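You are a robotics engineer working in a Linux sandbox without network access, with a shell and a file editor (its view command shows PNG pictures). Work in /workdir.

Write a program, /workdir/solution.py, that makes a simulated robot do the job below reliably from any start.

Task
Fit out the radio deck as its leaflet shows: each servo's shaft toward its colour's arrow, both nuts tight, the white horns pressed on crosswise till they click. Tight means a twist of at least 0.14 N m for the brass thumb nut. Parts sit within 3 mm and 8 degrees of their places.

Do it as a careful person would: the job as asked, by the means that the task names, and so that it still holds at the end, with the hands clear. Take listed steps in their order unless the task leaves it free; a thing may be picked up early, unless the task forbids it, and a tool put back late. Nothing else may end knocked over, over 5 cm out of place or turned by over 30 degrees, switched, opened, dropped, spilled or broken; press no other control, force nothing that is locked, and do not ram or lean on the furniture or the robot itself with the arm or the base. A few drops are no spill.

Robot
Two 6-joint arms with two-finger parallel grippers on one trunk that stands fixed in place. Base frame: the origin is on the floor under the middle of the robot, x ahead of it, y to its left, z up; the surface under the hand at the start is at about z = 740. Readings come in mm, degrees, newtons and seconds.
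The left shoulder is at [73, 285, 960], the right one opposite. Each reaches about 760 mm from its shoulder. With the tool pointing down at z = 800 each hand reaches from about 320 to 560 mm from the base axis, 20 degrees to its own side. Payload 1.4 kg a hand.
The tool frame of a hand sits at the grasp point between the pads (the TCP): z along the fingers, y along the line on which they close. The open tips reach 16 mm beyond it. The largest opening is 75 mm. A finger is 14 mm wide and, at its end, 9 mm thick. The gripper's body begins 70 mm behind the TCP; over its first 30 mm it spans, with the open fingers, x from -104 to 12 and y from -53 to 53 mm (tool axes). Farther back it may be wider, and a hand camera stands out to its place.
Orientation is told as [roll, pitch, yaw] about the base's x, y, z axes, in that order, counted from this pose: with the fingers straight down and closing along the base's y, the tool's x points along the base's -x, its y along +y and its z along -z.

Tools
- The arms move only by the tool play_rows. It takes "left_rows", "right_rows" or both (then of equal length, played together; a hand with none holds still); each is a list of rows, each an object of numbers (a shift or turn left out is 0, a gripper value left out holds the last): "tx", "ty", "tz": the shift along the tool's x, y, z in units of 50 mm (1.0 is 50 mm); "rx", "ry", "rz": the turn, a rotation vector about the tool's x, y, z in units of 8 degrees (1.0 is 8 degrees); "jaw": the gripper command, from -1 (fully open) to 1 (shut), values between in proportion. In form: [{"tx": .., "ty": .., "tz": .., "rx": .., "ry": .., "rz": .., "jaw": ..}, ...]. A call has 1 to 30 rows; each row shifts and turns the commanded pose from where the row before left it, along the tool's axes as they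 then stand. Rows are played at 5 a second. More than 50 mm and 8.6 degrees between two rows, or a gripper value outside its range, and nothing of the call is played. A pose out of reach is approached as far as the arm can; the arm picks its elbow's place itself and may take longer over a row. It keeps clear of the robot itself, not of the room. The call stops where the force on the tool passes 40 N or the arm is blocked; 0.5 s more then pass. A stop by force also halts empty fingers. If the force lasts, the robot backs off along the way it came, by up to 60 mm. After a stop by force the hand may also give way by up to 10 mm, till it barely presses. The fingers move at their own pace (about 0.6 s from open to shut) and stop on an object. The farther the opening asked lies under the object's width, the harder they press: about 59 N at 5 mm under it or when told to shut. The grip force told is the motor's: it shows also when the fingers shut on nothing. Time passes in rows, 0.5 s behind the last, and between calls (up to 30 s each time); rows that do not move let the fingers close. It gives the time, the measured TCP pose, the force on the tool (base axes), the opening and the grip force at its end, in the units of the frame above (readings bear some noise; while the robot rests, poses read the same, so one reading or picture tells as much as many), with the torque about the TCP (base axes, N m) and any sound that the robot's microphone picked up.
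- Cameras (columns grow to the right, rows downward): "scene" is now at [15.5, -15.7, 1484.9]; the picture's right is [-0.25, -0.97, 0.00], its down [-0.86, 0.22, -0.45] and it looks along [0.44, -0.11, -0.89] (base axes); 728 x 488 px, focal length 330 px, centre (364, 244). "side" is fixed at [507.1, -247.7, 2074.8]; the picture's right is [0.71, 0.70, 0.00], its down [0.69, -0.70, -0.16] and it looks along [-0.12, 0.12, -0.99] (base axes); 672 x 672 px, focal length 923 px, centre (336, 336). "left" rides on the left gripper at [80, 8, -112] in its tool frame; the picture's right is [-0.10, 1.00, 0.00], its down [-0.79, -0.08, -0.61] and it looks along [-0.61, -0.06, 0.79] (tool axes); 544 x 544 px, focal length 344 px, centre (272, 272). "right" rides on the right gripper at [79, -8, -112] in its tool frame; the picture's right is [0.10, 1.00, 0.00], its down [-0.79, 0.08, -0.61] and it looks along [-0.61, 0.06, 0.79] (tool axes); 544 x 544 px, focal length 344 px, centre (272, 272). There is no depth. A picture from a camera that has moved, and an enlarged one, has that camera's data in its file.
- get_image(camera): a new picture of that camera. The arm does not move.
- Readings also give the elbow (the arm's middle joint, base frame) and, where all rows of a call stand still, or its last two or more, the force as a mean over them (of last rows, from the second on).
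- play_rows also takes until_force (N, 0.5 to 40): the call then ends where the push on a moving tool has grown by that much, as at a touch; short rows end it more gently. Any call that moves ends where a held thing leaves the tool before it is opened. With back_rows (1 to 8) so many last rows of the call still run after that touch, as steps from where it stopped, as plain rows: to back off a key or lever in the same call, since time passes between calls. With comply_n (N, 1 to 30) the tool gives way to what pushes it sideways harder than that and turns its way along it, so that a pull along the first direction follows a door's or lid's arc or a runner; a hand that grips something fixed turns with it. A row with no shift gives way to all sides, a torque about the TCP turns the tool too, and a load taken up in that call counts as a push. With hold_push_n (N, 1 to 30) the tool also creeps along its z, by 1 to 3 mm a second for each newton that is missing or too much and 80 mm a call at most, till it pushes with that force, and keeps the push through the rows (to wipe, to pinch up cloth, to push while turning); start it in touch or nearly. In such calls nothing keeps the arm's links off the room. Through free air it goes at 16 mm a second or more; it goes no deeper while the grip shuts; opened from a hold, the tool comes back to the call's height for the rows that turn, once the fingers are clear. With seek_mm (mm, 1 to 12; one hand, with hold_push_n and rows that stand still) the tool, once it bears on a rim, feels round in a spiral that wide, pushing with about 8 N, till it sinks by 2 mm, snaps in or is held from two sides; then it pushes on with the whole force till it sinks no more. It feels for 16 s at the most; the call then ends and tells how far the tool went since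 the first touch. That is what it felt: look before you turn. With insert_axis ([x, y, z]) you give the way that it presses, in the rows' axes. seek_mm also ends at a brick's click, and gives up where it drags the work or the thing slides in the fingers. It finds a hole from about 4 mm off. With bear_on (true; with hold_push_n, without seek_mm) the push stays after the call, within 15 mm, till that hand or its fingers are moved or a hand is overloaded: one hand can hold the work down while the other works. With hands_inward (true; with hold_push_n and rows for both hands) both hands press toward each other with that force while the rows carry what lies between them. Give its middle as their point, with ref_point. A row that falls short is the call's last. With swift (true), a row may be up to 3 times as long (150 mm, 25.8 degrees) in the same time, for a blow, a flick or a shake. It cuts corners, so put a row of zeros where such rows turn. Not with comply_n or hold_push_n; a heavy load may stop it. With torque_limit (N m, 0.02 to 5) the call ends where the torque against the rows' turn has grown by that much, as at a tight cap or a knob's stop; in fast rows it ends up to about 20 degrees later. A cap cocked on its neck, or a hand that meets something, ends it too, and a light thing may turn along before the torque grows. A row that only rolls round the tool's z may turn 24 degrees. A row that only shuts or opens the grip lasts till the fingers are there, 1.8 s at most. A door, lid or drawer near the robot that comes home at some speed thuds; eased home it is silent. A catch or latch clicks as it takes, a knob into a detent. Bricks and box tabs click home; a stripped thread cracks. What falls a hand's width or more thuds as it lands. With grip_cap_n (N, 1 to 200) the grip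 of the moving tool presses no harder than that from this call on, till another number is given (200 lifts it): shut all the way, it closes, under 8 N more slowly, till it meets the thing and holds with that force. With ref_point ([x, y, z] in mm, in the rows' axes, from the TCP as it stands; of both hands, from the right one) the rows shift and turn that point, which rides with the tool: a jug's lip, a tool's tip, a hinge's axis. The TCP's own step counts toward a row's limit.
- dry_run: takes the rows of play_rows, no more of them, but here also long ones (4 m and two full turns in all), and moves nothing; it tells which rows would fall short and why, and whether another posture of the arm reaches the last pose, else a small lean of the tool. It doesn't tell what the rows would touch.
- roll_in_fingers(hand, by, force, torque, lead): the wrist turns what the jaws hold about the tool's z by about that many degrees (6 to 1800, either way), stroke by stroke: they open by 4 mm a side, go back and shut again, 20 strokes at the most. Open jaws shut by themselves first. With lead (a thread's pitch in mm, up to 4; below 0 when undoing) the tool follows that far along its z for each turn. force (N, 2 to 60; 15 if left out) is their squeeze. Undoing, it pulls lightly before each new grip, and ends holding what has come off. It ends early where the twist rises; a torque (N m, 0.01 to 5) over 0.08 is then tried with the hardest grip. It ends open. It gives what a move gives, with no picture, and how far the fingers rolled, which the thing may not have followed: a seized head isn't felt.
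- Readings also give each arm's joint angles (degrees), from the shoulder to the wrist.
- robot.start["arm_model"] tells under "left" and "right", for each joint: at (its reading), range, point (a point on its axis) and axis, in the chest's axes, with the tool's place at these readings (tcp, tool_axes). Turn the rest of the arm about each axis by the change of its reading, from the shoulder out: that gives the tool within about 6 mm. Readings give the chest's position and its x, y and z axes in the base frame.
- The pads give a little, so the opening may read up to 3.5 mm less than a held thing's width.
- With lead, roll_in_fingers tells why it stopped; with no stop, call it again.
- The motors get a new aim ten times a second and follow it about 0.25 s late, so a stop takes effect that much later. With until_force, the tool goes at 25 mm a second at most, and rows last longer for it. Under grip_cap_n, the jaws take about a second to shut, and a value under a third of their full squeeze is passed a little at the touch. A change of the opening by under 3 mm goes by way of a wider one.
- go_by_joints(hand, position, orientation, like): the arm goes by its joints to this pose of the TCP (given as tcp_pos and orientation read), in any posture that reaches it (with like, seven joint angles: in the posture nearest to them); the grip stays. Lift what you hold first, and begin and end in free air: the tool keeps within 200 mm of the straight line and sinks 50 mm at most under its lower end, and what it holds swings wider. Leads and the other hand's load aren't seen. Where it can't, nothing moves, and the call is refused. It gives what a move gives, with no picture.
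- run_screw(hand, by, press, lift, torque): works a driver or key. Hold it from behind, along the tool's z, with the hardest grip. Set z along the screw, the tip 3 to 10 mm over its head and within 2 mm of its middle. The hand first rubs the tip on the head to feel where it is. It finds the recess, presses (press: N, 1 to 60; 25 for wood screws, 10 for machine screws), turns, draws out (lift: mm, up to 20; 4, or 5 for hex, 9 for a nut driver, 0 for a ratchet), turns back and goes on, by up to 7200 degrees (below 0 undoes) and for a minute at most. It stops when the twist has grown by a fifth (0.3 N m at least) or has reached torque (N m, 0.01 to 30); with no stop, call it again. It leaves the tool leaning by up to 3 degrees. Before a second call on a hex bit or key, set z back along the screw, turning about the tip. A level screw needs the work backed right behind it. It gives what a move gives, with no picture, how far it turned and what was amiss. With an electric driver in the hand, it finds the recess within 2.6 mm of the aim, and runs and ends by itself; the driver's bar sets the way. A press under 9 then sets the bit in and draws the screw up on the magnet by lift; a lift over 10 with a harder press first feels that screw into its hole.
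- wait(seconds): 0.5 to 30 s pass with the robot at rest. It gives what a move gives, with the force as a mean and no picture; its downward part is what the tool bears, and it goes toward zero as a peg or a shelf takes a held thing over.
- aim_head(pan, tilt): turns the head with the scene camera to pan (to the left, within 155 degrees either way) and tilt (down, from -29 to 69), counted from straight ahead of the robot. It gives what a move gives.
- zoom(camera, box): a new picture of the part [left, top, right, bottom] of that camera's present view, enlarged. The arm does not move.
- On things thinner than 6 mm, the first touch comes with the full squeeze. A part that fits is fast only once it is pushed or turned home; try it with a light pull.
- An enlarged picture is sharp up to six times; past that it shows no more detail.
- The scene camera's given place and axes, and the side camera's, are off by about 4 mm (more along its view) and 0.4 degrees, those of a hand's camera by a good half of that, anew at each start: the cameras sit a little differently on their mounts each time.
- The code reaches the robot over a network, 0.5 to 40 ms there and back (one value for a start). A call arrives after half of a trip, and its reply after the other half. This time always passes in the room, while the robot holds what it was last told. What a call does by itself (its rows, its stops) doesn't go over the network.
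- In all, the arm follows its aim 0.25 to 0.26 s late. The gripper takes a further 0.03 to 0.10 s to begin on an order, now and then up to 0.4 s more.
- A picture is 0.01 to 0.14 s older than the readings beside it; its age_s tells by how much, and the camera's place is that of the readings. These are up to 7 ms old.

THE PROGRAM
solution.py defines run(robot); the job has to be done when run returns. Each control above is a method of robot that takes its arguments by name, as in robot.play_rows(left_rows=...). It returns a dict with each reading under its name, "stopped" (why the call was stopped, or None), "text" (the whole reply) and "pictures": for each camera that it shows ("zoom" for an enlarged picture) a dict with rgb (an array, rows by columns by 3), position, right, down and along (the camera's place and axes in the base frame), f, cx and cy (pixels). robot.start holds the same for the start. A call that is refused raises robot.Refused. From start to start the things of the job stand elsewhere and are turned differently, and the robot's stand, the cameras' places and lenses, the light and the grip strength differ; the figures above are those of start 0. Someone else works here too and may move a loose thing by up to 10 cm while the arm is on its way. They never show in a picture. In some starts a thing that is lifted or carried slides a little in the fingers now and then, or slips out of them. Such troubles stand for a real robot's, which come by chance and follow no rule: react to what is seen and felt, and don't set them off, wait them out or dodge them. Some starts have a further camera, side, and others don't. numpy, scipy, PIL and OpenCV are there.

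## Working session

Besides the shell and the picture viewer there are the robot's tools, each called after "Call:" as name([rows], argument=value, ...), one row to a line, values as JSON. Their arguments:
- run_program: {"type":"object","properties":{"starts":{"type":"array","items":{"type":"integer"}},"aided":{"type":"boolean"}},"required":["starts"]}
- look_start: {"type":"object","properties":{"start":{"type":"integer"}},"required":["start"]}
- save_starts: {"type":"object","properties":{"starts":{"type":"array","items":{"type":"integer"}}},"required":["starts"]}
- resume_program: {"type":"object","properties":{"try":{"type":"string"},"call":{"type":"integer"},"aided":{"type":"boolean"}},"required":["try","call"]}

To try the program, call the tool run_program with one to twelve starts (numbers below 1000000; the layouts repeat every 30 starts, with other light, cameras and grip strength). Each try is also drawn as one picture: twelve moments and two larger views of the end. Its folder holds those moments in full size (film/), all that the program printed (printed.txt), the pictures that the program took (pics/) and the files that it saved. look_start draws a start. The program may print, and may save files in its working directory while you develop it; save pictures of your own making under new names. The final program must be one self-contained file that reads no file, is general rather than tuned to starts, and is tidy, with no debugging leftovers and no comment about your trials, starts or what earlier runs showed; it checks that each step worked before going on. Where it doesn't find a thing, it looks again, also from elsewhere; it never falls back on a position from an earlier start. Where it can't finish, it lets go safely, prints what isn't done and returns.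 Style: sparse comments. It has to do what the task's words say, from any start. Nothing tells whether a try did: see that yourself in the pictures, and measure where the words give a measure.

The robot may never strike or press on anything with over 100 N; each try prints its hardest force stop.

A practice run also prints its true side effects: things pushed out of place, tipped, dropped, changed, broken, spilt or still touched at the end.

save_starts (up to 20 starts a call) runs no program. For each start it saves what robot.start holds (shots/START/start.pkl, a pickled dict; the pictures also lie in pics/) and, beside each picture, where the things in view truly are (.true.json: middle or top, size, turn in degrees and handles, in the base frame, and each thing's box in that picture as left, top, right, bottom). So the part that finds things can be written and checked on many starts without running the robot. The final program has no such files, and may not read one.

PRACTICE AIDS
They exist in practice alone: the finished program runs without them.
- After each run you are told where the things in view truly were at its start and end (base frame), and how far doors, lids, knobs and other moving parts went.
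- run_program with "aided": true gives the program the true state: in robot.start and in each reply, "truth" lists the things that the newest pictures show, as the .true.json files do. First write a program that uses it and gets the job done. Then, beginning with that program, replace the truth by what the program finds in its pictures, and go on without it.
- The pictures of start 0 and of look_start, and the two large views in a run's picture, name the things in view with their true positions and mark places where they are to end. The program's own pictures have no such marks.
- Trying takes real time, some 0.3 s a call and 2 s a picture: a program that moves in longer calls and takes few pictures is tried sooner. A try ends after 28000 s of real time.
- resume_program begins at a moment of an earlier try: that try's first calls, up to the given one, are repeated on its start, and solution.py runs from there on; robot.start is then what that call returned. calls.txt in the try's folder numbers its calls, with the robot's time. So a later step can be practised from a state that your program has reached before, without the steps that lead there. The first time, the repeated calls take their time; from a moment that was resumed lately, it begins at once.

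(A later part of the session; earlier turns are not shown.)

```bash
cd /workdir && cat src/h_bench.py src/j_hands.py
```

```text
# ---------------------------------------------------------------- planning and moving about

CRUISE = TABLE + 150
HANDICAP = {"right": 0, "left": 3}
PARKED = {"right": np.array([5.0, -35, 75, 75, 0, 0]), "left": np.array([25.0, -35, 75, 75, 0, 0])}
RELEASES = [(abs(roll) / 6 + abs(lean) / 12, turn(X, roll) @ turn(Y, -lean) @ DOWN)
            for lean in LEANS for roll in (0, -20, 20, -48, 48) if not roll or abs(lean) in (0, 20)]


def joint_path(hand, A, B):
    a, b = joints(hand, A), joints(hand, B)
    n = int(np.ceil(max(np.abs(b - a).max() / 7, 1)))
    while True:
        path = [forward(hand, q) for q in np.linspace(a, b, n + 1)]
        steps = np.array([offset(inv(P) @ Q) for P, Q in zip(path, path[1:])])
        if norm(steps[:, :3]).max() < 30 and norm(steps[:, 3:]).max() < 7.5:
            return path[1:]
        n += 1 + n // 5


def paced(path, mm, degrees):
    """The same path, without its first pose, in even steps no longer than these."""
    fine = [path[0]] + [T for A, B in zip(path, path[1:]) for T in between(A, B, mm / 4, degrees / 4)]
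    steps = np.array([offset(inv(A) @ B) for A, B in zip(fine, fine[1:])])
    gone = np.cumsum(np.maximum(norm(steps[:, :3]) / mm, norm(steps[:, 3:]) / degrees))
    return [fine[k + 1] for k in np.searchsorted(gone, np.arange(1, gone[-1]))] + [path[-1]]


def above(T, z):
    return raised(T, max(0.0, z - T[2, 3]))


class Bench:
    """What is known of the workplace, and safe ways through it."""

    def __init__(self, robot):
        self.robot = robot
        self.arms = [Arm(robot, "right"), Arm(robot, "left")]
        self.room = self.deck = self.hint = None
        self.parts, self.deck_lost = [], False

    def loose(self):
        return [part for part in self.parts if not part.fitted and all(part is not arm.part for arm in self.arms)]

    def things(self, *without):
        things = [] if self.deck is None else [*((solid, self.room) for solid in FITTINGS),
                                               *((solid, self.deck) for solid in DECK_BULK)]
        carried = [arm.part for arm in self.arms]
        return things + [(solid, part.pose) for part in self.parts if part not in (*without, *carried)
                         for solid in part.kind.bulk]

    def obstacles(self, *without):
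        walls = [] if self.deck is None else [(solid, self.room) for solid in WALLS]
        return Obstacles(STAND + [(SURFACE, flat(z=TABLE))] + walls, self.things(*without))

    @staticmethod
    def strain(hand, T, opening, obstacles, slack=0.0):
        """How awkward it is to bring the hand down to T."""
        room = leeway(joints(hand, T)) + slack
        if room < 2 or leeway(joints(hand, above(T, CRUISE))) + slack < 0:
            return np.inf
        fingers = obstacles.finger_gap(raised(T, 2), opening) + slack / 3
        rest = obstacles.arm_gap(hand, raised(T, 2)) + slack if fingers > 1.2 else 0
        if rest < 4:
            return np.inf
        return max(0, 10 - room) / 3 + max(0, 3.5 - fingers) * 2 + max(0, 15 - rest) ** 2 / 10

    def route(self, arm, T, opening):
        """Up, across and down. A load stays low, so that it has not far to fall."""
        start, obstacles, hand = arm.pose, self.obstacles(), arm.hand
        level, load = CRUISE, np.zeros((1, 3))
        if arm.part is not None:
            load = apply(arm.held, arm.part.kind.wire)
            hang = max(P[2, 3] - apply(P, load)[:, 2].min() for P in (start, T))
            level = TABLE + hang + 12 + max([10] + [part.kind.height(part.pose) for part in self.loose()])

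        def gap(P):
            return min(14, obstacles.finger_gap(P, opening), obstacles.arm_gap(hand, P), obstacles.gap(apply(P, load)).min())

        def clear_height(P):
            best = gap(P), P[2, 3]
            for Q in (raised(P, lift) for lift in range(12, 130, 12)):
                if best[0] < 14 and leeway(joints(hand, Q)) > -3 and (room := gap(Q)) > min(best[0] + 2, 13.9):
                    best = room, Q[2, 3]
            return best[1]

        inward = np.array([380.0, 0.35 * BASE[hand][1], 0.0])
        best = -np.inf, None
        for pulls in (*itertools.product((0, 0.25), repeat=2), *itertools.product((0.1, 0.6), repeat=2)):
            A, B = above(start, level), above(T, level)
            A2, B2 = (shifted(P, (inward - P[:3, 3]) * (pull, pull, 0)) for P, pull in zip((A, B), pulls))
            if min(leeway(joints(hand, P)) for P in (A2, B2)) < -3:
                continue
            path = [above(P, level) for P in [A] + between(A, A2, 25) + joint_path(hand, A2, B2) + between(B2, B, 25)]
            path = [above(P, z) for P, z in zip(path, maximum_filter1d([clear_height(P) for P in path], 3))]
            path = [forward(hand, np.clip(joints(hand, P), LOWEST, HIGHEST)) for P in path]
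            gaps = [gap(P) for P in path]
            worth = min(gaps) - min(12, gaps[0], gaps[-1]) - 1e-3 * len(path)
            if worth > best[0]:
                best = worth, path
            if worth > -1:
                break
        if best[1] is None:
            raise Trouble("no way for the arm")
        path = paced([start, *best[1], T], *((35, 7) if arm.part is None else (16, 5)))
        return path[:-2] + paced([start, *path][-3:], 12, 4)

    def travel(self, arm, T, opening=None):
        for other in self.arms:
            if other is not arm:
                self.park(other)
        arm.parked = False
        arm.follow(self.route(arm, T, max(arm.width, opening or 0)), opening)

    def park(self, arm):
        if not arm.parked:
            arm.follow(self.route(arm, forward(arm.hand, PARKED[arm.hand]), arm.width))
            arm.parked = True

    def riders(self, part):
        """The smaller parts that lie on this one."""
        return [other for other in self.loose() if other.kind.radius < part.kind.radius
                and other.middle[2] > part.middle[2] - 3 and norm(other.middle - part.middle) < part.kind.radius + 25
                and min(solid.gap(apply(inv(part.pose), np.r_[other.middle[:2], part.middle[2]])) for solid in part.kind.bulk) < 5]

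    def ways_to_take(self, arm, part, grasps, limit):
        obstacles = self.obstacles(part, *self.riders(part))
        for grasp in grasps:
            if grasp.cost + HANDICAP[arm.hand] > limit():
                return
            T = part.pose @ grasp.entry
            cost, opening = min((self.strain(arm.hand, T, grasp.span + play, obstacles) + extra, grasp.span + play)
                                for play, extra in ((14, 0), (7, 1)))
            if cost < np.inf:
                cost += sum(3 / (1 + norm(offset(inv(grasp.entry) @ other.entry)) / 15) for other in part.tried)
                yield cost + grasp.cost + HANDICAP[arm.hand], grasp, opening

    def plan_direct(self, part, goals):
        """The cheapest (cost, arm, grasp, opening, goal) that takes the part straight to a goal."""
        best, obstacles, known = [np.inf], self.obstacles(part), {}
        grasps = [grasp for grasp in part.kind.grasps if grasp.plain and part.upright]
        for arm in self.arms:
            for cost, grasp, opening in self.ways_to_take(arm, part, grasps, lambda: best[0]):
                for goal in goals:
                    T = goal @ grasp.tool
                    key = arm.hand, *T[:3].round(1).ravel(), grasp.width
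                    if key not in known:
                        twist = abs(joints(arm.hand, T)[5]) / 120
                        known[key] = self.strain(arm.hand, T, grasp.width + 5, obstacles) + twist
                    if cost + known[key] < best[0]:
                        best = [cost + known[key], arm, grasp, opening, goal]
        return best

    def plan_take(self, part):
        best, grasps = [np.inf], part.grasps
        for arm in self.arms:
            for cost, grasp, opening in self.ways_to_take(arm, part, grasps, lambda: best[0]):
                if cost < best[0]:
                    best = [cost, arm, grasp, opening]
        return best

    def free_spots(self, part):
        """Places on the table with room around them, the roomy and handy ones first."""
        (x0, y0), (x1, y1) = WORK_AREA + np.outer((1, -1), (1, 1)) * (part.kind.radius + 20)
        grid = apply(self.room, [(x, y, 0) for x in np.arange(x0, x1, 15) for y in np.arange(y0, y1, 15)])
        points = self.obstacles(part).points
        room = np.array([norm(points[:, :2] - p[:2]).min() for p in grid]) - part.kind.radius
        on_deck = DECK_BULK[0].gap(apply(inv(self.deck), grid + (0, 0, 3))) < 0
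        worth = np.minimum(room, 45) - norm(grid[:, :2] - (420, -150)) / 15
        return [grid[i] for i in np.argsort(-worth) if room[i] > 10 and not on_deck[i]]

    def plan_rest(self, arm, part, grasp, goals):
        """The cheapest (cost, pose) to stand the part so that it can be taken again, straight to a goal if given."""
        obstacles, best = self.obstacles(part), [np.inf, None]
        onward = [(other, g) for other in self.arms for g in part.kind.grasps if g.plain and g.lean % 10 == 0]
        onward = [(cost, other, g) for other, g in onward if (cost := g.cost + HANDICAP[other.hand] + min(
            (self.strain(other.hand, goal @ g.tool, g.width + 5, obstacles) for goal in goals[::1 + len(goals) // 9]),
            default=0)) < np.inf]
        onward = sorted(onward, key=lambda way: way[0])[:6]
        for rank, spot in enumerate(self.free_spots(part)):
            if not onward or rank / 10 + onward[0][0] > best[0]:
                break
            for yaw in range(0, 360, 30):
                P = flat(*spot, yaw)
                cost = rank / 10 + self.strain(arm.hand, P @ grasp.tool, grasp.width + 10, obstacles)
                if cost + onward[0][0] < best[0]:
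                    cost += min(extra + self.strain(other.hand, P @ g.tool, g.width + 14, obstacles)
                                + max(0, 25 - leeway(joints(other.hand, P @ g.tool))) / 20 for extra, other, g in onward)
                    if cost < best[0]:
                        best = [cost, P]
        return best

    def plan_laying(self, arm, part, grasp, R, spots):
        """The cheapest (cost, pose) to lay the part down with the hand slanted by R."""
        obstacles, best = self.obstacles(part), (np.inf, None)
        for (rank, spot), rise, yaw in itertools.product(enumerate(spots), (0, 5, 10), range(0, 360, 30)):
            if (cost := rank / 10 + rise / 3) < best[0]:
                P = part.kind.laid(turn(Z, yaw) @ R @ grasp.tool[:3, :3].T, spot + (0, 0, rise))
                cost += self.strain(arm.hand, P @ grasp.tool, grasp.width + 10, obstacles)
                best = min(best, (cost, P), key=lambda plan: plan[0])
        return best

    def plan_righting(self, part):
        """The cheapest (cost, way to take, pose) to turn a lying part onto its foot, or else a side nearer to it."""
        grasps, spots, best = part.grasps, self.free_spots(part)[:60:3], (np.inf, None, None)
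        options = [(cost + extra + left / 3, (arm, grasp, opening), R) for arm in self.arms
                   for cost, grasp, opening in self.ways_to_take(arm, part, grasps, lambda: np.inf) for extra, R in RELEASES
                   if (left := tilt_of(R @ grasp.tool[:3, :3].T)) < max(6, tilt_of(part.pose) - 40)]
        for cost, way, R in sorted(options, key=lambda option: option[0])[:40]:
            if cost + 1 < best[0]:
                more, pose = self.plan_laying(way[0], part, way[1], R, spots)
                best = min(best, (cost + more, way, pose), key=lambda plan: plan[0])
        return best

    def plan_relay(self, part, goals):
        """The cheapest (cost, way to take, pose) to bring a part to where it is handy."""
        if not part.upright:
            return self.plan_righting(part)
        cost, *way = self.plan_take(part)
        if cost == np.inf:
            return np.inf, None, None
        more, pose = self.plan_rest(way[0], part, way[1], goals)
        return cost + more, way, pose


# ---------------------------------------------------------------- taking and bringing

class Hands(Eyes):
    def take(self, part, arm, grasp, opening):
        self.learn(arm)
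        part.tried.append(grasp)
        rise = part.kind.height(part.pose) + 8
        self.travel(arm, raised(part.pose @ grasp.entry, rise + 12), opening)
        near = [other for other in self.loose() if other is not part and norm(other.middle - part.middle) < other.kind.radius + 55]
        first = self.see_part(arm, part, 20, near)
        if self.strain(arm.hand, part.pose @ grasp.entry, opening, self.obstacles(part), slack=4) > 12:
            raise Trouble(f"there is less room at the {part.kind.name} than it seemed")
        arm.nudge(raised(first @ grasp.entry, rise), 6)
        seen = self.see_part(arm, part, 7)
        if norm(seen[:2, 3] - first[:2, 3]) > 4:
            raise Trouble(f"the {part.kind.name} has moved")
        T = seen @ grasp.entry
        arm.nudge(raised(T, 6), 6)
        if arm.lower(T) > 5:
            raise Trouble(f"the fingers do not get down beside the {part.kind.name}")
        print('  at', offset(inv(T) @ arm.pose))
        arm.grip(0, grip_cap_n=200)
        if not grasp.width - 4 < arm.width < grasp.span + 2:
            raise Trouble(f"the fingers did not close on the {part.kind.name}")
        arm.part, arm.held, arm.grasp = part, inv(grasp.tool), grasp
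        arm.follow(between(arm.pose, raised(T, 20), 7))
        self.see_held(arm, guesses=[] if grasp.plain else [inv(grasp.entry)])
        print('  held', arm.width, offset(grasp.tool @ arm.held))

    @staticmethod
    def let_go(arm, play=6, rise=40):
        arm.relax()
        arm.grip(arm.width + 1.5 + play)
        arm.part, T = None, arm.pose
        arm.follow(between(T, shifted(T, -rise * (T[:3, 2] if abs(T[2, 1]) > 0.25 else -Z)), 12))

    def set_down(self, arm, pose, blind=False):
        part = arm.part
        self.travel(arm, raised(pose @ inv(arm.held), 16))
        if not blind:
            self.see_held(arm)
        T = pose @ inv(arm.held)
        arm.nudge(raised(T, 7), 5)
        arm.lower(raised(T, -10), 7.5)
        now = arm.pose @ arm.held
        part.pose = flat(*now[:2, 3], TABLE, yaw_of(now))
        self.let_go(arm, 10)
        if tilt_of(now) > 12:
            self.forget(part)

    def align(self, arm, goal):
        """Brings the held part to a goal given in the deck's frame; gives the deck's pose as seen from there."""
        for attempt in range(4):
            arm.part.pose = arm.pose @ arm.held
            view = arm.look(around(self.deck @ goal, [(0, 0, -5), (0, 0, 25)], 45))
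            self.see_held(arm, view)
            D = self.see_deck(arm, view, 4.0)
            miss = offset(inv(D @ goal) @ arm.part.pose)
            print('  miss', miss)
            if norm(miss[:2]) < 1.6 and norm(miss[3:]) < 1.5 or attempt == 3:
                return D
            T = D @ goal @ inv(arm.held)
            arm.nudge(T)
            arm.settle(T, 0.8, 2)

    @staticmethod
    def enter(arm, T, rim, deep):
        """Lowers the tool toward T till it is that deep under the rim; gives False if it lands on the rim."""
        for _ in range(30):
            height, aside = arm.pose[2, 3] - T[2, 3], norm(arm.pose[:2, 3] - T[:2, 3])
            print('    enter', offset(inv(T @ arm.held) @ arm.pose @ arm.held), arm.aim[:3, 3] - arm.read[:3, 3])
            arm.check_hold()
            if height < rim - deep or arm.clicked:
                return True
            if arm.lead > (8.5 if height < rim + 2.5 else 11.5):
                break
            wait = aside > 0.8 and rim + 0.8 < height < rim + 3.5
            arm.creep(T, 0.0 if wait else (1.2 if height < rim + 5 else 2.0) + max(0, 1.5 - arm.lead), 12)
        return False

    def insert(self, arm, goal, rim, deep):
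        """Sets the held part into its place, trying a little to each side; gives the place as seen."""
        self.travel(arm, raised(self.deck @ goal @ inv(arm.held), rim + 8))
        arm.clicked = False
        for attempt in range(12):
            if attempt % 2 == 0:
                seat = self.align(arm, raised(goal, rim + 4)) @ goal
            radius = 0.7 * np.sqrt(max(0, attempt - 1))
            T = shifted(seat @ inv(arm.held), (radius * np.cos(2.4 * attempt), radius * np.sin(2.4 * attempt), 0))
            if self.enter(arm, T, rim, deep):
                return seat
            arm.move(raised(T, rim + 7), mm=4)
        raise Trouble(f"the {arm.part.kind.name} does not go in")

    @staticmethod
    def press(arm, seat, most, till=lambda: False):
        """Pushes the held part on down the way it has entered, with a lead of so many mm at most; gives its height."""
        height = lambda: (arm.pose @ arm.held)[2, 3] - seat[2, 3]
        if not till():
            arm.play(between(arm.aim, raised(arm.read, -height() - 1), 3))
        while arm.lead < most and not till() and height() > -3 and arm.play([raised(arm.aim, -2.5)]):
            print('    press', offset(inv(seat) @ arm.pose @ arm.held), arm.lead)
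        return height()

    def see_fitted(self, arm, place, height=0.0):
        """Gives how the part lies from its place, by what one picture shows of both."""
        part, goal = place.part, place.pose
        view = arm.look(around(self.deck @ goal, place.kind.corners, 35))
        seat = self.see_deck(arm, view, 4.0) @ goal
        guess = raised(seat, height)
        sigma = (0.4, 0.4, 3, 1, 1, 1) if place.kind is NUT else (1.5, 1.5, 1.5, 1.5, 1.5, 3)
        pose, found, _ = sight(view, place.kind.shape, guess, sigma, 3.5,
                               self.screens(view, part) + [(DECK[1:2], inv(view.pose) @ seat @ inv(goal))])
        print('  fitted', place.name, found, offset(inv(seat) @ pose))
        return (offset(inv(seat) @ pose) if found > 0.6 else None), seat
```

```bash
cd /workdir && cat src/i_find.py
```

```text
# ---------------------------------------------------------------- finding things

def sight(view, shape, guess, sigma, reach, screens=(), axes=np.eye(3), spin=None):
    """Finds a shape within reach (mm) of a pose in the room, and with spin (degrees) also turned that far."""
    T0 = inv(view.pose) @ guess
    if spin is None:
        fits = [fit_edges(view, shape, T0, sigma, reach, screens, axes=axes)]
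    else:
        fits = [fit_edges(view, shape, T, sigma, max(1.5, reach / 8), screens, axes=axes)
                for T in search(view, shape, T0, reach, spin, axes)]
    T, found, H = max(fits, key=lambda fit: fit[1])
    return view.pose @ T, found, H


def sight_resting(view, kind, guess, reach, spin, screens, rise=3.0, sway=0.7):
    """Finds a part that rests on something, and so mostly slides about and turns."""
    sway = max(sway, 2.5 * (tilt_of(guess) > 7))
    T, found, _ = sight(view, kind.shape, guess, (3, 3, rise, sway, sway, 5), reach, screens, guess[:3, :3].T, spin)
    return kind.levelled(T), found


def moved(shape, T):
    return [Solid(apply(T, solid.points), solid.colour, solid.mark) for solid in shape]


def covered(view, screens, margin):
    """The pixels behind these shapes, or within margin (px) of them."""
    mask = np.zeros(view.rgb.shape[:2], np.uint8)
    for shape, T in screens:
        for solid in shape:
            P = apply(T, solid.points)
            if P[:, 2].max() > 20:
                P = apply(T, wire(solid, 20))
                cv2.fillConvexPoly(mask, cv2.convexHull(view.pixels(P[P[:, 2] > 15]).astype(np.int32)), 1)
    return cv2.dilate(mask, np.ones((2 * margin + 1,) * 2)) > 0


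def colour_masks(view, table=None):
    """How much each pixel has of which colour, judged against the grey table; table: where that is."""
    L = np.log(view.smooth ** 2 / 255 + 8)
    light = L.mean(-1)
    if table is None:
        table = np.ptp(L, axis=-1) <= np.median(np.ptp(L, axis=-1))
    grey = np.median(L[table], axis=0)
    r, g, b = np.moveaxis(L - grey, -1, 0)
    warm, sunny = r - g, g - b
    pale = np.hypot(warm, sunny) < 0.25
    plain = np.where(table & pale & (light > grey.mean() - 0.5), light, grey.mean())
    above_usual = light - cv2.medianBlur((plain * 40).astype(np.uint8), 51) / 40
    narrow = cv2.morphologyEx(np.maximum(light, light - above_usual), cv2.MORPH_TOPHAT, np.ones((27, 27)))
    return {"red": (warm > 0.5) & (np.abs(sunny) < 0.5 * warm), "green": (warm < -0.35) & (sunny > 0),
            "blue": (sunny < -0.35) & (warm < 0.1), "yellow": (sunny > 0.55) & (np.abs(warm) < 0.5 * sunny),
            "brown": (sunny > 0.2) & (warm > 0.5 * sunny), "black": pale & (above_usual < -0.55),
            "white": pale * np.clip(narrow / 0.2 - 0.2, 0, 1.5)}


def blobs(mask, size, least, most):
    """The middles of patches about size pixels across, the fullest first."""
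    share = cv2.GaussianBlur(mask.astype(np.float32), (0, 0), size / 3)
    peaks = (share >= cv2.dilate(share, np.ones((int(size * 0.7) | 1,) * 2))) & (share > least)
    v, u = np.nonzero(peaks)
    return np.c_[u, v][np.argsort(-share[v, u])[:most]]


def facing(P, yaw, lean, distance):
    """A pose of the hand whose camera sees P, that far ahead of the fingers."""
    R = turn((0, 0, 1), yaw) @ turn((0, 1, 0), -lean) @ DOWN
    return frame(P - R @ (50 - 0.27 * distance, 0, distance), R)


def around(T, points, margin):
    return np.vstack([apply(T, points) + (x, y, 0) for x in (-margin, margin) for y in (-margin, margin)])


def in_sight(view, points, screens=()):
    """The share of these points that the picture shows."""
    P = apply(inv(view.pose), points)
    seen = view.inside(view.pixels(P), 3) & (P[:, 2] > 0)
    for shape, T in (*view.screens, *screens):
        seen &= ~hidden(P, shape, T, 1.0)
    return seen.mean()


def scale_at(view, z):
    """Pixels per mm at that height, in the upper half of the picture."""
    return view.f / (view.pose[2, 3] - z) * 0.9


PATCH = flat(BED_X, -BED_Y, DECK_TOP)
DECK_FACE = moved([DECK[2], DECK[1], *DECK[3:10]], inv(PATCH))


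def find_deck(view):
    """Starts from the blue patch, and allows for an arm that is still some degrees off."""
    mask = colour_masks(view)["blue"] & ~covered(view, view.screens, 2)
    for uv in blobs(mask, 22 * scale_at(view, TABLE + DECK_TOP), 0.4, 4):
        for T in search(view, DECK_FACE, inv(view.pose) @ frame(view.ground(uv, TABLE + DECK_TOP)), 10, 180, keep=2):
            D, found, H = sight(view, DECK, view.pose @ T @ inv(PATCH), (10, 10, 12, 3, 3, 5), 12)
            if found > 0.8 and in_sight(view, apply(D, wire(DECK[1]))) > 0.5 and tilt_of(D) < 12:
                return D, H
    return None, None


FIRST_LOOKOUTS = [flat(x, y, z) @ frame(R=turn((0, 1, 0), -lean) @ DOWN) for x, y, z, lean in (
    (330, -180, 1000, 0), (400, -200, 1000, 15), (260, -100, 1000, 0), (300, -270, 1000, 0), (380, -50, 1020, 20))]
SIDES = ((0, 5), (55, 0), (20, 30), (-55, 0), (-20, -12))


class Eyes(Bench):
    def screens(self, view, *without):
        """What may hide other things in this picture."""
        camera = inv(view.pose)
        return [(part.kind.shape, camera @ part.pose) for part in self.parts
                if part not in without and norm(part.pose[:3, 3] - view.pose[:3, 3]) < 330]

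    def bare_deck(self):
        """The deck without the marks that its parts cover."""
        bodies = [(part.kind.bulk[0], inv(part.pose) @ self.deck) for part in self.parts if part.fitted]
        return [solid for solid in DECK if not (solid.mark and any(body.gap(apply(T, solid.middle)) < 2 for body, T in bodies))]

    def see_deck_with_parts(self, view, reach, spin):
        fitted = [part for part in self.parts if part.fitted]
        shape = self.bare_deck() + [solid for part in fitted for solid in moved(part.kind.shape, inv(self.deck) @ part.pose)]
        return sight(view, shape, self.deck, (9, 9, 6, 2, 2, 3), reach, self.screens(view, *fitted), spin=spin)

    def see_deck(self, arm, view, reach=6.0):
        sigma = np.array([1, 1, 0.7, 0.25, 0.25, 0.3]) * reach
        fit = sight(view, self.bare_deck(), self.deck, sigma, reach, self.screens(view))
        if fit[1] < 0.7:
            fit = max(fit, self.see_deck_with_parts(view, 3 * reach, reach), key=lambda fit: fit[1])
        D, found, H = fit
        self.deck_lost = found < 0.6
        if self.deck_lost:
            raise Trouble("the deck is not where it was")
        arm.sightings.append((arm.q, inv(view.pose) @ D, H, None))
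        return D

    def relocate_deck(self):
        for side, (reach, spin) in zip(SIDES, [(12, 4)] + [(110, 45)] * 4):
            if self.deck_lost and self.go_and_face(self.arms[0], apply(self.deck, (0, 0, DECK_TOP)), *side, (220, 300)):
                D, found, _ = self.see_deck_with_parts(self.arms[0].look(), reach, spin)
                if found > 0.7:
                    D = flat(*D[:2, 3], TABLE, yaw_of(D))
                    for part in self.parts:
                        part.pose = D @ inv(self.deck) @ part.pose if part.fitted else part.pose
                    self.deck, self.deck_lost = D, False

    def see_part(self, arm, part, reach, company=()):
        """Gives the part's pose as seen, and moves it there along with its company."""
        kind = part.kind
        view = arm.look(np.vstack([around(one.pose, one.kind.corners, reach) for one in (part, *company)]))
        pose, found = sight_resting(view, kind, part.pose, reach, min(reach, kind.period / 2), self.screens(view, part))
        if found < 0.7:
            self.forget(part)
            raise Trouble(f"the {kind.name} is not where it was")
        shift = pose[:3, 3] - part.pose[:3, 3]
        part.pose = raised(pose, kind.foot(part.pose) - kind.foot(pose))
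        for other in company:
            guess, screens = shifted(other.pose, shift * (0.5, 0.5, 1)), self.screens(view, other)
            if in_sight(view, apply(guess, other.kind.wire), screens) > 0.75:
                T, found = sight_resting(view, other.kind, guess, reach, 10, screens)
                if found < 0.45:
                    self.forget(other)
                    raise Trouble(f"the {other.kind.name} is not where it was")
                if found > 0.75:
                    other.pose = raised(T, other.kind.foot(other.pose) - other.kind.foot(T))
        return pose

    def see_held(self, arm, view=None, guesses=()):
        """Between the pads a part mostly slides and swings in their plane."""
        part, axes = arm.part, arm.held[:3, :3].T[:, [2, 0, 1]]
        loose, tight = (2, 2, 0.6, 2, 1, 2), (0.7, 0.7, 0.1, 0.3, 0.1, 1.0)
        found = 0
        if view is not None:
            pose, found, _ = sight(view, part.kind.shape, arm.pose @ arm.held, tight, 3, axes=axes)
        if found < 0.75:
            view = arm.look(around(arm.pose @ arm.held, part.kind.corners, 8))
            for spin, held in itertools.product((None, 25), (arm.held, *guesses)):
                if found < 0.85:
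                    T, share, _ = sight(view, part.kind.shape, arm.pose @ held, loose, 12 if spin else 3, axes=axes, spin=spin)
                    if share > found + 0.03:
                        pose, found = T, share
        if found < 0.55:
            raise Trouble(f"the {part.kind.name} is not in the fingers as it was")
        arm.held, part.pose = inv(arm.pose) @ pose, pose

    def go_and_face(self, arm, P, twist=0, lean=5, distances=(150, 220, 300)):
        """Brings the hand's camera to where it sees P, as near to the given side as there is room."""
        obstacles = self.obstacles()
        bearing = np.degrees(np.arctan2(*(P - BASE[arm.hand])[1::-1]))
        for distance, more, share in itertools.product(distances, (0, 15, 30, -15), (1, 0.4)):
            T = facing(P, bearing + twist * share, lean + more, distance)
            if T[2, 3] > CRUISE - 20 and self.strain(arm.hand, T, 75, obstacles) < 1:
                self.travel(arm, T, 75)
                return True
        return False

    def spot_deck(self, arm):
        view = arm.look()
        D, H = find_deck(view)
        if D is not None:
            arm.sightings.append((arm.q, inv(view.pose) @ D, H, None))
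            self.deck = calibrate(arm, D if self.deck is None else self.deck, arm is self.arms[0])
        return D is not None

    def locate_deck(self):
        arm = self.arms[0]
        for T in [None] + FIRST_LOOKOUTS:
            if T is not None:
                self.travel(arm, T, 75)
            if self.spot_deck(arm):
                self.room = flat(*self.deck[:2, 3] + (195, 95), TABLE)
                return
        raise Trouble("the deck was not found")

    def learn(self, arm):
        """Looks at the deck from several sides, to learn how far the arm lies from its readings."""
        if arm.mounted and len(arm.sightings) >= 3:
            return
        for side in SIDES:
            if self.go_and_face(arm, apply(self.deck, (0, 0, DECK_TOP)), *side):
                arm.mounted = arm.mounted or arm.find_mount()
                try:
                    self.see_deck(arm, arm.look(), 16 if len(arm.sightings) < 2 else 8)
                    self.deck = calibrate(arm, self.deck, arm is self.arms[0] and not self.parts)
                except Trouble:
                    self.spot_deck(arm)
        if len(arm.sightings) < 2:
            raise Trouble(f"the {arm.hand} hand's camera does not find the deck")

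    def locate_holder(self):
        """The horn holder tells where the walls and the other fittings are."""
        arm = self.arms[0]
        for side, y in zip(SIDES * 2, itertools.cycle((0, -70, 70))):
            if not self.go_and_face(arm, self.deck[:3, 3] + (200, y, 0), *side, (220, 300)):
                continue
            view = arm.look()
            mask = colour_masks(view)["brown"] & ~covered(view, view.screens, 3)
            mask &= covered(view, [([block(130, 400, 0, 12)], inv(view.pose) @ flat(*self.deck[:3, 3] + (220, -10, 0)))], 0)
            for uv in blobs(mask, 130 * scale_at(view, TABLE), 0.08, 2):
                guess = flat(*view.ground(uv, TABLE + 12)[:2], TABLE)
                T, found, H = sight(view, HOLDER, guess, (5, 5, 2, 0.5, 0.5, 1.5), 60, spin=0)
                if found > 0.7 and in_sight(view, apply(T, wire(HOLDER[1]))) > 0.95:
                    seen = inv(view.pose) @ T
                    arm.sightings.append((arm.q, seen, H, flat(*T[:2, 3], TABLE)))
                    self.deck = calibrate(arm, self.deck, True)
                    self.room = flat(*(arm.pose @ arm.mount @ seen)[:2, 3], TABLE)
                    return
        raise Trouble("the horn holder was not found")

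    def forget(self, part):
        self.parts.remove(part)
        self.hint = np.r_[part.middle[:2], TABLE]

    def missing(self):
        return [kind for kind in KINDS if sum(part.kind is kind for part in self.parts) < kind.count]

    def footings(self, P, margin):
        """The heights at which a thing near P may lie."""
        heights = {TABLE}
        for solid, T in self.things():
            if solid.gap(np.r_[apply(inv(T), P)[:2], solid.middle[2]]) < margin and np.ptp(solid.points[:, :2], axis=0).min() > 14:
                heights.add(apply(T, solid.points)[:, 2].max())
        return sorted(heights)

    def identify(self, arm, kind, whole, uv, thorough):
        """Looks closely whether there is such a part at this place in the picture, and on which side it lies."""
        P, reach = whole.ground(uv, TABLE + 12), kind.patch[2]
        view = arm.look(around(frame(P), [(0, 0, 0)], kind.radius + reach), 90)
        screens, obstacles, heights = self.screens(view), self.obstacles(), self.footings(P, 30 if thorough else 15)
        if kind.count > 1 and STRAP in self.missing():
            heights.append(TABLE + STRAP.height(frame()))

        def judge(guess, z, reach, spin, **freedom):
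            T, found = sight_resting(view, kind, guess, reach, spin, screens, **freedom)
            middle, eye = apply(T, kind.shape[0].middle), apply(inv(T), view.pose[:3, 3])
            found -= abs(kind.foot(T) - z) / 100 + 0.1 * (z != self.footings(middle, 0)[-1]) + 0.08 * (eye[2] < 60)
            T = raised(T, z - kind.foot(T))
            found -= max(0, -obstacles.gap(apply(raised(T, 1), kind.wire)).min()) / 25
            return found * (in_sight(view, apply(T, kind.corners), screens) > 0.7), T, z

        def trials(R, spin):
            return [judge(kind.laid(R, np.r_[whole.ground(uv, z + 0.7 * kind.height(frame(R=R)))[:2], z]), z, reach, spin, rise=1.5)
                    for z in heights]

        best = lambda: max(tried, key=lambda trial: trial[0])
        tried = trials(np.eye(3), kind.period / 2)
        for R, yaw in itertools.product(kind.rests[1:], range(0, 360, 90)):
            if (0 if thorough else 0.55) < best()[0] < 0.9:
                tried += trials(turn(Z, yaw) @ R, 45)
        if thorough and 0.45 < best()[0] < 0.85:
            tried.append(judge(*best()[1:], 8, None, rise=8, sway=20))
        worth, T, _ = best()
        if worth > 0.72:
            self.parts.append(Part(kind, T))
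        return worth > 0.72

    def scan(self, arm, thorough):
        """Adds the missing parts that the hand's camera shows."""
        view = arm.look()
        camera, pixels = inv(view.pose), np.indices(view.size).T
        ground = view.ground(pixels, TABLE + 8)[..., :2] - self.room[:2, 3]
        free = ((ground > WORK_AREA[0]) & (ground < WORK_AREA[1])).all(-1) & ~covered(view, view.screens, 4)
        table = free & ~covered(view, [(DECK, camera @ self.deck)], 3)
        if table.mean() < 0.01:
            return
        masks = colour_masks(view, table)
        for kind in self.missing():
            colour, size = kind.patch[0], kind.patch[1] * scale_at(view, TABLE)
            untried, failures = (free if thorough else table).copy(), 0
            while kind in self.missing() and failures < 2 + 2 * thorough:
                known = [(part.kind.bulk, camera @ part.pose) for part in self.parts
                         if any(solid.colour == colour for solid in part.kind.shape)]
                known.append(([solid for solid in DECK if solid.colour == colour], camera @ self.deck))
                spots = blobs(masks[colour] * (untried & ~covered(view, known, 4)), size, 0.1, 1)
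                if not len(spots):
                    break
                if in_sight(view, around(frame(view.ground(spots[0], TABLE + 15)), [(0, 0, 0)], kind.patch[1] / 3)) > 0.7:
                    failures += not self.identify(arm, kind, view, spots[0], thorough)
                untried &= norm(pixels - spots[0]) > 0.7 * size

    def survey(self):
        """Looks over the table, from more and more sides, till no part is missing."""
        arm = self.arms[0]
        spots = [self.room[:3, 3] + (x, y, 0) for x, y in ((-260, -220), (-90, -220), (-90, 20), (-90, 170), (-260, 100))]
        if self.hint is not None:
            spots = [self.hint] + sorted(spots, key=lambda P: norm(P - self.hint))
        for side in SIDES[:4]:
            for P in spots:
                if self.missing() and self.go_and_face(arm, P, *side, (190, 260, 330)):
                    self.scan(arm, side != SIDES[0] or self.hint is not None)
```

```bash
cd /workdir && cat src/k_job.py; cat dev/t14.py dev/dbg.py dev/go.py dev/mk.sh dev/lg.sh dev/ed.py dev/dv.py dev/truth.py
```

```text
# ---------------------------------------------------------------- the job

NUT_OPENING = 36.0


class Job(Hands):
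    def __init__(self, robot):
        super().__init__(robot)
        self.places, self.troubled = places(), False

    def goals(self, kind):
        """The poses that the next part of this kind may end in."""
        place = next(place for place in self.places if place.kind is kind and place.part is None)
        return [self.deck @ place.pose @ flat(yaw=yaw) for yaw in range(0, 360, kind.period)]

    def relay(self, part, way, pose):
        print('== relay', part.kind.name, way[0].hand, way[1].width, way[1].lean, way[1].plain, offset(part.pose), offset(pose))
        self.take(part, *way)
        self.set_down(way[0], pose)
        part.tried = []

    def make_room(self, part):
        """Moves a neighbour away if it lies on the part, or if that makes the part much easier to take."""
        cost, riders = self.plan_take(part)[0], self.riders(part)
        for other in riders or sorted(self.loose(), key=lambda other: norm(other.middle - part.middle))[1:4]:
            self.parts.remove(other)
            in_the_way = riders or norm(other.middle - part.middle) < 130 and self.plan_take(part)[0] < cost - 8
            self.parts.append(other)
            if in_the_way:
                more, way, pose = self.plan_relay(other, self.goals(other.kind))
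                if more < np.inf:
                    self.relay(other, way, pose)
                    return True
        return False

    def fetch(self, kind):
        """Gets such a part into a hand, held so that it can go to its place; gives the arm and the goal."""
        goals = self.goals(kind)
        for _ in range(8):
            self.survey()
            loose = [part for part in self.loose() if part.kind is kind]
            if not loose:
                raise Trouble(f"no {kind.name} was found")
            (cost, *way), part = min(((self.plan_direct(part, goals), part) for part in loose), key=lambda plan: plan[0][0])
            print('== plan', kind.name, cost, way and (way[0].hand, way[1].width, way[1].lean, way[2]), offset(part.pose))
            if self.riders(part) and self.make_room(part):
                continue
            if cost > 5:
                (more, first, pose), other = min(((self.plan_relay(part, goals), part) for part in loose),
                                                 key=lambda plan: plan[0][0])
                print('== by relay', more)
                if min(cost, more) > 12 and self.make_room(other):
                    continue
                if more + 2 < cost:
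                    self.relay(other, first, pose)
                    continue
            if cost == np.inf:
                raise Trouble(f"the {kind.name} cannot be reached")
            self.take(part, *way[:3])
            return way[0], inv(self.deck) @ way[3]
        raise Trouble(f"the {kind.name} could not be brought to hand")

    def put(self, place):
        """Brings a part to its place and leaves it there; gives the arm that did it."""
        kind = place.kind
        if kind in self.missing() and self.go_and_face(self.arms[0], (self.deck @ place.pose)[:3, 3]):
            self.unfit(place, self.see_fitted(self.arms[0], place, place.height * (kind is NUT))[0])
        arm, goal = self.fetch(kind)
        seat = self.insert(arm, goal, place.rim, place.deep)
        if kind is NUT:
            self.start_nut(arm, seat)
        elif kind is HORN:
            self.press(arm, seat, 16, lambda: arm.clicked)
            if not arm.clicked:
                raise Trouble(f"the {place.name} does not click")
        elif self.press(arm, seat, 10, lambda: (arm.pose @ arm.held)[2, 3] < seat[2, 3] + 0.7) > 3:
            raise Trouble(f"the {place.name} sticks")
        place.part = arm.part
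        place.part.fitted, place.part.pose = True, self.deck @ goal
        self.let_go(arm, 13 if kind is NUT else 6, 25)
        return arm

    def fit(self, place):
        """Puts a part in, and looks, from up to three sides, whether it sits."""
        arm, seen = self.put(place) if place.part is None else None, None
        for side in (None, *SIDES[:2]):
            if side is not None:
                arm = self.arms[0] if self.go_and_face(self.arms[0], place.part.middle, *side) else None
            miss = arm and self.see_fitted(arm, place)[0]
            if miss is not None:
                seen = miss
                place.done = norm(miss[:2]) < 2.4 and abs(miss[2]) < 2.3 + (place.kind is HORN) and norm(miss[3:]) < 6
                if place.done:
                    return
        self.unfit(place, seen)
        raise Trouble(f"the {place.name} does not sit in its place")

    def unfit(self, place, miss):
        """Counts the place as empty; a part that was seen there counts as lying loose."""
        if place.part is not None:
            self.forget(place.part)
        if miss is not None:
            self.parts.append(Part(place.kind, place.kind.levelled(self.deck @ place.pose @ step(miss))))
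        place.part = None

    def start_nut(self, arm, seat):
        """Presses the nut on its stud and turns it as far as the hold allows."""
        obstacles = self.obstacles(arm.part)
        path = [raised(seat, 3.5) @ flat(yaw=-yaw) @ inv(arm.held) for yaw in np.arange(0, 230, 7.5)]
        path = list(itertools.takewhile(lambda T: self.strain(arm.hand, T, NUT_OPENING, obstacles) < 3, path))
        arm.play([arm.command(T) for T in path], torque_limit=0.2)

    def plan_strokes(self, nut):
        """The arm and the hand's poses about the nut that give the longest stroke."""
        obstacles, best = self.obstacles(nut), (0, None, None)
        for arm, lean in itertools.product(self.arms, (0, 10, 20, -10, 30, 40)):
            handicap = 1 + abs(lean) / 30 + (arm.hand == "left") / 2
            if 32 / handicap > best[0]:
                ring = [flat(yaw=-yaw) @ Grasp(0, 21.4, 3, 10, lean=lean).tool for yaw in np.arange(0, 360, 7.5)]
                free = [self.strain(arm.hand, flat(*nut.pose[:3, 3]) @ T, NUT_OPENING, obstacles) < 1.5 for T in ring]
                for _, run in itertools.groupby(zip(free * 2, ring * 2), key=lambda pair: pair[0]):
                    stroke = [T for ok, T in run if ok]
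                    if len(stroke) > 2 and len(stroke) / handicap > best[0]:
                        best = len(stroke) / handicap, arm, stroke
        if best[1] is None:
            raise Trouble("no hand can turn the nut")
        return best[1:]

    def screw(self, place, tight):
        """Runs a nut down stroke by stroke: till it is tight, or else till it nearly touches the strap."""
        if place.part is None:
            self.put(place)
        arm, stroke = self.plan_strokes(place.part)
        print('== strokes', arm.hand, len(stroke), tilt_of(stroke[0]))
        self.learn(arm)
        nut, resists, place.done = flat(*place.part.pose[:3, 3]), False, False
        self.travel(arm, raised(nut @ stroke[0], 20), NUT_OPENING)
        for count in range(8 + 500 // len(stroke)):
            miss, seat = self.see_fitted(arm, place, place.height)
            if miss is None or norm(miss[:2]) > 2.5:
                if place.height > 3:
                    self.unfit(place, None)
                raise Trouble(f"the {place.name} is not on its stud")
            place.height = miss[2]
            if not tight and place.height < 1.1:
                break
            nut, careful = flat(*apply(seat, miss[:3])), resists or place.height < 0.7
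            if count == 0:
                arm.nudge(nut @ stroke[0], 5)
            arm.settle(nut @ stroke[0], 1.0, 3)
            arm.grip(0, grip_cap_n=200 if careful else 40)
            if abs(arm.width - 20.5) > 2.5:
                raise Trouble(f"the fingers did not close on the {place.name}")
            path = paced([nut @ T for T in stroke], 20, 2 if careful else 7.6)
            resists = not arm.play([arm.command(T) for T in path], torque_limit=0.25 if careful else 0.12)
            place.done = careful and "torque" in str(arm.stopped) and place.height < 2
            print('  stroke', careful, place.done, arm.stopped)
            arm.play([arm.read])
            arm.grip(NUT_OPENING)
            if place.done:
                break
            at = int(np.argmin([norm(offset(inv(nut @ T) @ arm.pose)[3:]) for T in stroke]))
            arm.follow([nut @ T for T in stroke[at::-1]])
        else:
            raise Trouble(f"the {place.name} does not come tight")
        arm.follow(between(arm.pose, raised(arm.pose, 30), 12))

    def recover(self):
        """Brings the hands up, and whatever they hold back to the table."""
        for arm in self.arms:
            part = arm.part
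            if part is not None and arm.width > 4:
                arm.move(raised(arm.pose, 30), mm=10)
                pose = self.plan_rest(arm, part, arm.grasp, self.goals(part.kind))[1]
                if pose is None:
                    pose = self.plan_laying(arm, part, arm.grasp, arm.pose[:3, :3], self.free_spots(part)[:90:3])[1]
                self.set_down(arm, pose, blind=True)
            elif not arm.parked:
                if part is not None:
                    part.pose, arm.part = arm.pose @ arm.held, None
                    self.forget(part)
                arm.grip(min(75, arm.width + 8))
                arm.move(above(arm.pose, CRUISE), mm=15)
        self.troubled = False
        if self.parts:
            self.relocate_deck()

    def persist(self, action, *arguments):
        for tries_left in range(9, -1, -1):
            try:
                if self.troubled:
                    self.recover()
                return action(*arguments)
            except Trouble as trouble:
                print('TROUBLE', trouble)
                self.troubled = True
                if not tries_left:
                    raise

    def work(self):
        self.persist(self.locate_deck)
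        self.persist(self.learn, self.arms[0])
        self.persist(self.locate_holder)
        self.persist(self.survey)
        for place in self.places[:6]:
            self.persist(self.fit, place)
        first, second = self.places[6:8]
        # One nut alone would lever the strap up, so the first waits just above it.
        for place, tight in ((first, False), (second, True), (first, True), (second, True)):
            self.persist(self.screw, place, tight)
        for place in self.places[8:]:
            self.persist(self.fit, place)

    def withdraw(self):
        for arm in self.arms:
            self.persist(self.park, arm)


def run(robot):
    job = Job(robot)
    for stage in (job.work, job.withdraw):
        try:
            stage()
        except Trouble as trouble:
            print("Stopped:", trouble)
    undone = [place.name for place in job.places if not place.done]
    print("Not done: " + ", ".join(undone) if undone else "The radio deck is fitted out.")
from dv import *
from truth import layout
K={'red':SERVOS['red'],'green':SERVOS['green'],'yellow':SERVOS['yellow'],'battery':BATTERY,'receiver':RECEIVER,'strap':STRAP,'horn':HORN,'nut':NUT}
class Rb: pass
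def bench(i):
    r=Rb(); r.start=pickle.load(open(f'/workdir/shots/{i}/start.pkl','rb')); B=Job(r); L=layout(i); B.room=flat(*L['holder'],740)
    for n,x,y,z,yaw,t in L['things']:
        if n=='deck': B.deck=flat(x,y,z,yaw)
        else: B.parts.append(Part(K[n],flat(x,y,z,yaw)))
    return B
def gs(a,g): return '%s%d/%d%s'%('L'*(a.hand=='left'),g.width,g.lean,'*'*(not g.plain))
if __name__=='__main__':
  for i in map(int,sys.argv[1:]):
    B=bench(i); out=[]; t0=time.time()
    for pl in B.places:
        kind=pl.kind; goals=B.goals(kind)
        c=[(B.plan_direct(p,goals),p) for p in B.parts if p.kind is kind and not p.fitted]
        if not c: continue
        d,p=min(c,key=lambda a:a[0][0])
        if d[0]>5:
            (c2,way,P),p2=min(((B.plan_relay(p,goals),p) for _,p in c),key=lambda a:a[0][0])
            if c2+2<d[0]: p=p2
            if min(c2,d[0])>8: out.append('%s[d%.0f r%.0f %s]'%(kind.name[:3],d[0],c2,gs(*way[:2]) if way else ''))
        p.pose=goals[0]; p.fitted=True; pl.part=p
        if kind is NUT:
            try: a,s=B.plan_strokes(p); (len(s)<20 or a.hand=='left') and out.append('stroke %s %d'%(a.hand,len(s)))
            except Trouble as e: out.append(str(e))
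    print(i,'%.0fs'%(time.time()-t0),', '.join(out),flush=True)

# ======== debugging wrappers
import os,pickle,sys,time,traceback,builtins
np.set_printoptions(precision=1,suppress=True,linewidth=200)
os.makedirs('dbg',exist_ok=True); LOG=open('log.txt','w',buffering=1); CALLS=[0]
def log(*a): builtins.print(CALLS[0],*a,file=LOG)
def say(*a): builtins.print(*a); log(*a)
print=log
LOOKS=open('looks.pkl','wb'); DUMP=open('sights.pkl','wb')
SHAPES={'deck':DECK,'holder':HOLDER,'palm':PALM,'f-1':FINGERS[-1],'f1':FINGERS[1],**{k.name:k.shape for k in KINDS}}
def shape_name(s): return next((n for n,x in SHAPES.items() if x[0] is s[0]),'?')
def dbg_draw(view,shape,T,found,screens=()):
    if not hasattr(view,'im'): view.im=view.rgb[:,:,::-1].copy(); view.k=0
    P,n,t=outline(view,shape,T,view.screens+list(screens),spacing=5)
    for u,v in view.pixels(apply(T,P)): cv2.circle(view.im,(int(round(u)),int(round(v))),0,(255,0,255),-1)
    view.k+=1; cv2.putText(view.im,'%.2f'%found,(500,14*view.k),0,0.45,(0,0,255),1)
    cv2.imwrite('dbg/%03d.jpg'%getattr(view,'call',0),view.im,[1,92])
_sight=sight
def sight(view,shape,guess,sigma,reach,screens=(),*a,**k):
    T,found,H=_sight(view,shape,guess,sigma,reach,screens,*a,**k)
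    pickle.dump((getattr(view,'call',0),view.pose,view.f,view.centre,[(shape_name(a),b) for a,b in view.screens],shape_name(shape),guess,sigma,reach,[(shape_name(a),b) for a,b in screens],a,k,T,found),DUMP); DUMP.flush()
    dbg_draw(view,shape,inv(view.pose)@T,found,screens); log('  sight',shape_name(shape),'%.2f'%found,offset(inv(guess)@T))
    return T,found,H
_look=Arm.look
def look(self,*a,**k):
    v=_look(self,*a,**k); v.call=CALLS[0]; pickle.dump((v.call,self.hand,self.q,self.mount,self.errors),LOOKS); LOOKS.flush(); cv2.imwrite('dbg/%03d.jpg'%v.call,v.rgb[:,:,::-1],[1,92]); cv2.imwrite('dbg/r%03d.png'%v.call,v.rgb[:,:,::-1]); return v
Arm.look=look
SKIP=('time_s','left_','right_','chest','head pan','right joints','left joints')
class Spy:
    def __init__(s,robot): s.r=robot; s.start=robot.start; s.Refused=robot.Refused
    def __getattr__(s,name):
        def call(**k):
            CALLS[0]+=1; r=getattr(s.r,name)(**k)
            if name not in('zoom','get_image'):
                h='left' if 'left_rows' in k or k.get('hand')=='left' else 'right'
                extra=[l for l in r['text'].split('\n') if not l.startswith(SKIP)]
                opts={a:(len(b) if a.endswith('rows') and isinstance(b,list) else b) for a,b in k.items()}
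                if extra or len(opts)>1 or VERBOSE: log('   ',name,opts,r.get(h+'_tcp_pos'),r.get(h+'_orientation'),'F',r.get(h+'_ft_force'),'T',r.get(h+'_wrist_torque'),'w',r.get(h+'_grip_width'),r.get(h+'_gripper_force'),*extra)
            return r
        return call
VERBOSE=False
def _known(B):
    k={'robot':B.robot}; k.update({'kind%d'%i:x for i,x in enumerate(KINDS)})
    k.update({'cls'+n:c for n,c in globals().items() if isinstance(c,type) and c.__module__==Arm.__module__}); return k
def save(B,extra=None):
    ids={id(v):k for k,v in _known(B).items()}
    class P(pickle.Pickler):
        def persistent_id(s,o): return ids.get(id(o))
    P(open('state_%d.pkl'%CALLS[0],'wb')).dump((B,CALLS[0],extra)); log('=== saved')
def restore(robot,path):
    class F: pass
    f=F(); f.robot=Spy(robot); k=_known(f)
    class U(pickle.Unpickler):
        def persistent_load(s,i): return k[i]
    B,CALLS[0],extra=U(open(path,'rb')).load(); return B
_run=run
def run(robot):
    t=time.time()
    try: _run(Spy(robot))
    except Exception: say(traceback.format_exc()[-700:])
    L=open('log.txt').read().split('\n')
    builtins.print('t',int(time.time()-t),'|'.join(l for l in L if 'TROUBLE' in l or 'Stopped' in l or 'done' in l or 'fitted out' in l)[-330:].replace('TROUBLE the ',''))
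#!/bin/bash
cd /workdir; cat src/[a-y]_*.py "$@" > solution.py; python -m py_compile solution.py && rm -rf __pycache__
#!/bin/bash
sed "s/play_rows //; s/'right_rows'/R/; s/'left_rows'/L/; s/the force on the tool changed by as much as was asked; the commanded pose now lies on the row's line, as far along as the tool got/FORCE/" /workdir/runs/$1/log.txt | cut -c1-${2:-420}
def sub(path,*pairs):
    path='/workdir/src/'+path if '/' not in path else path
    s=open(path).read()
    for a,b in pairs:
        assert a in s,(path,a)
        s=s.replace(a,b)
    open(path,'w').write(s)
def cut(path,a,b,new):
    path='/workdir/src/'+path if '/' not in path else path
    s=open(path).read(); i=s.index(a); j=s.index(b,i) if b else len(s)
    open(path,'w').write(s[:i]+new+s[j:])
import sys,glob,pickle,json,os,time
sys.path.insert(0,'/workdir'); sys.path.insert(0,'/workdir/dev')
exec(''.join(open(f).read() for f in sorted(glob.glob('/workdir/src/[a-y]_*.py'))))
from mont import mont
from util import load
np.set_printoptions(precision=2,suppress=True,linewidth=170)
def draw(view,items,im=None,scale=1):
    if im is None: im=cv2.resize(view.rgb[:,:,::-1].copy(),None,fx=scale,fy=scale,interpolation=cv2.INTER_CUBIC)
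    for it in items:
        shape,T=it[:2]; col=it[2] if len(it)>2 else (255,0,255)
        P,n,t=outline(view,shape,T,[s for s in view.screens if s[0] is not shape],spacing=3)
        for u,v in (view.pixels(apply(T,P))+0.5)*scale: cv2.circle(im,(int(u),int(v)),0 if scale<2 else 1,col,-1)
    return im
def rpose(r,h): return frame(r[h+'_tcp_pos'],Rotation.from_euler('xyz',r[h+'_orientation'],degrees=True).as_matrix()@DOWN)
def hand_screens(M,w): return [(FINGERS[s],inv(M)@flat(0,s*w/2)) for s in (-1,1)]+[(PALM,inv(M))]
import json,glob,numpy as np
def truth(i):
    out=[]
    for f in sorted(glob.glob(f'/workdir/shots/{i%30}/pics/*.true.json')):
        for t in json.load(open(f))['things']:
            if not any(o['name']==t['name'] and np.allclose(o['centre'],t['centre'],atol=1.5) for o in out): out.append(t)
    return out
if __name__=='__main__':
  for i in range(30):
    T=truth(i); h=[t for t in T if t['name']=='horn holder']
    ref=h[0]['centre'] if h else None
    n=sum(any(k in t['name'] for k in ('servo','receiver','battery','strap','thumb nut')) for t in T)
    print(i,ref and ref[:2],h and h[0]['yaw'],n,[(t['name'][:12],[int(a-b) for a,b in zip(t['centre'],(ref or [0,0])[:2]+[740])],t['yaw'],t['tilt'],t['size']) for t in T if 'leaflet' in t['name']],[(t['name'][:10],[int(a-b) for a,b in zip(t['centre'],(ref or [0,0])[:2]+[740])]) for t in T if not any(k in t['name'] for k in ('servo','receiver','battery','strap','thumb nut','leaflet','deck','holder','black prop'))])
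KEYS={'red servo':'red','green servo':'green','yellow servo':'yellow','blue radio battery':'battery','grey receiver':'receiver','black clamp strap':'strap','white servo horn':'horn','brass thumb nut':'nut','plywood deck':'deck'}
def layout(i):
    T=truth(i); c=[t for t in T if t['name']=='red nose cone'][0]['centre']
    return dict(holder=(c[0]+190,c[1]-340),things=[(KEYS[t['name']],t['centre'][0],t['centre'][1],t['foot_top_z'][0],t['yaw'],t['tilt']) for t in T if t['name'] in KEYS])
```

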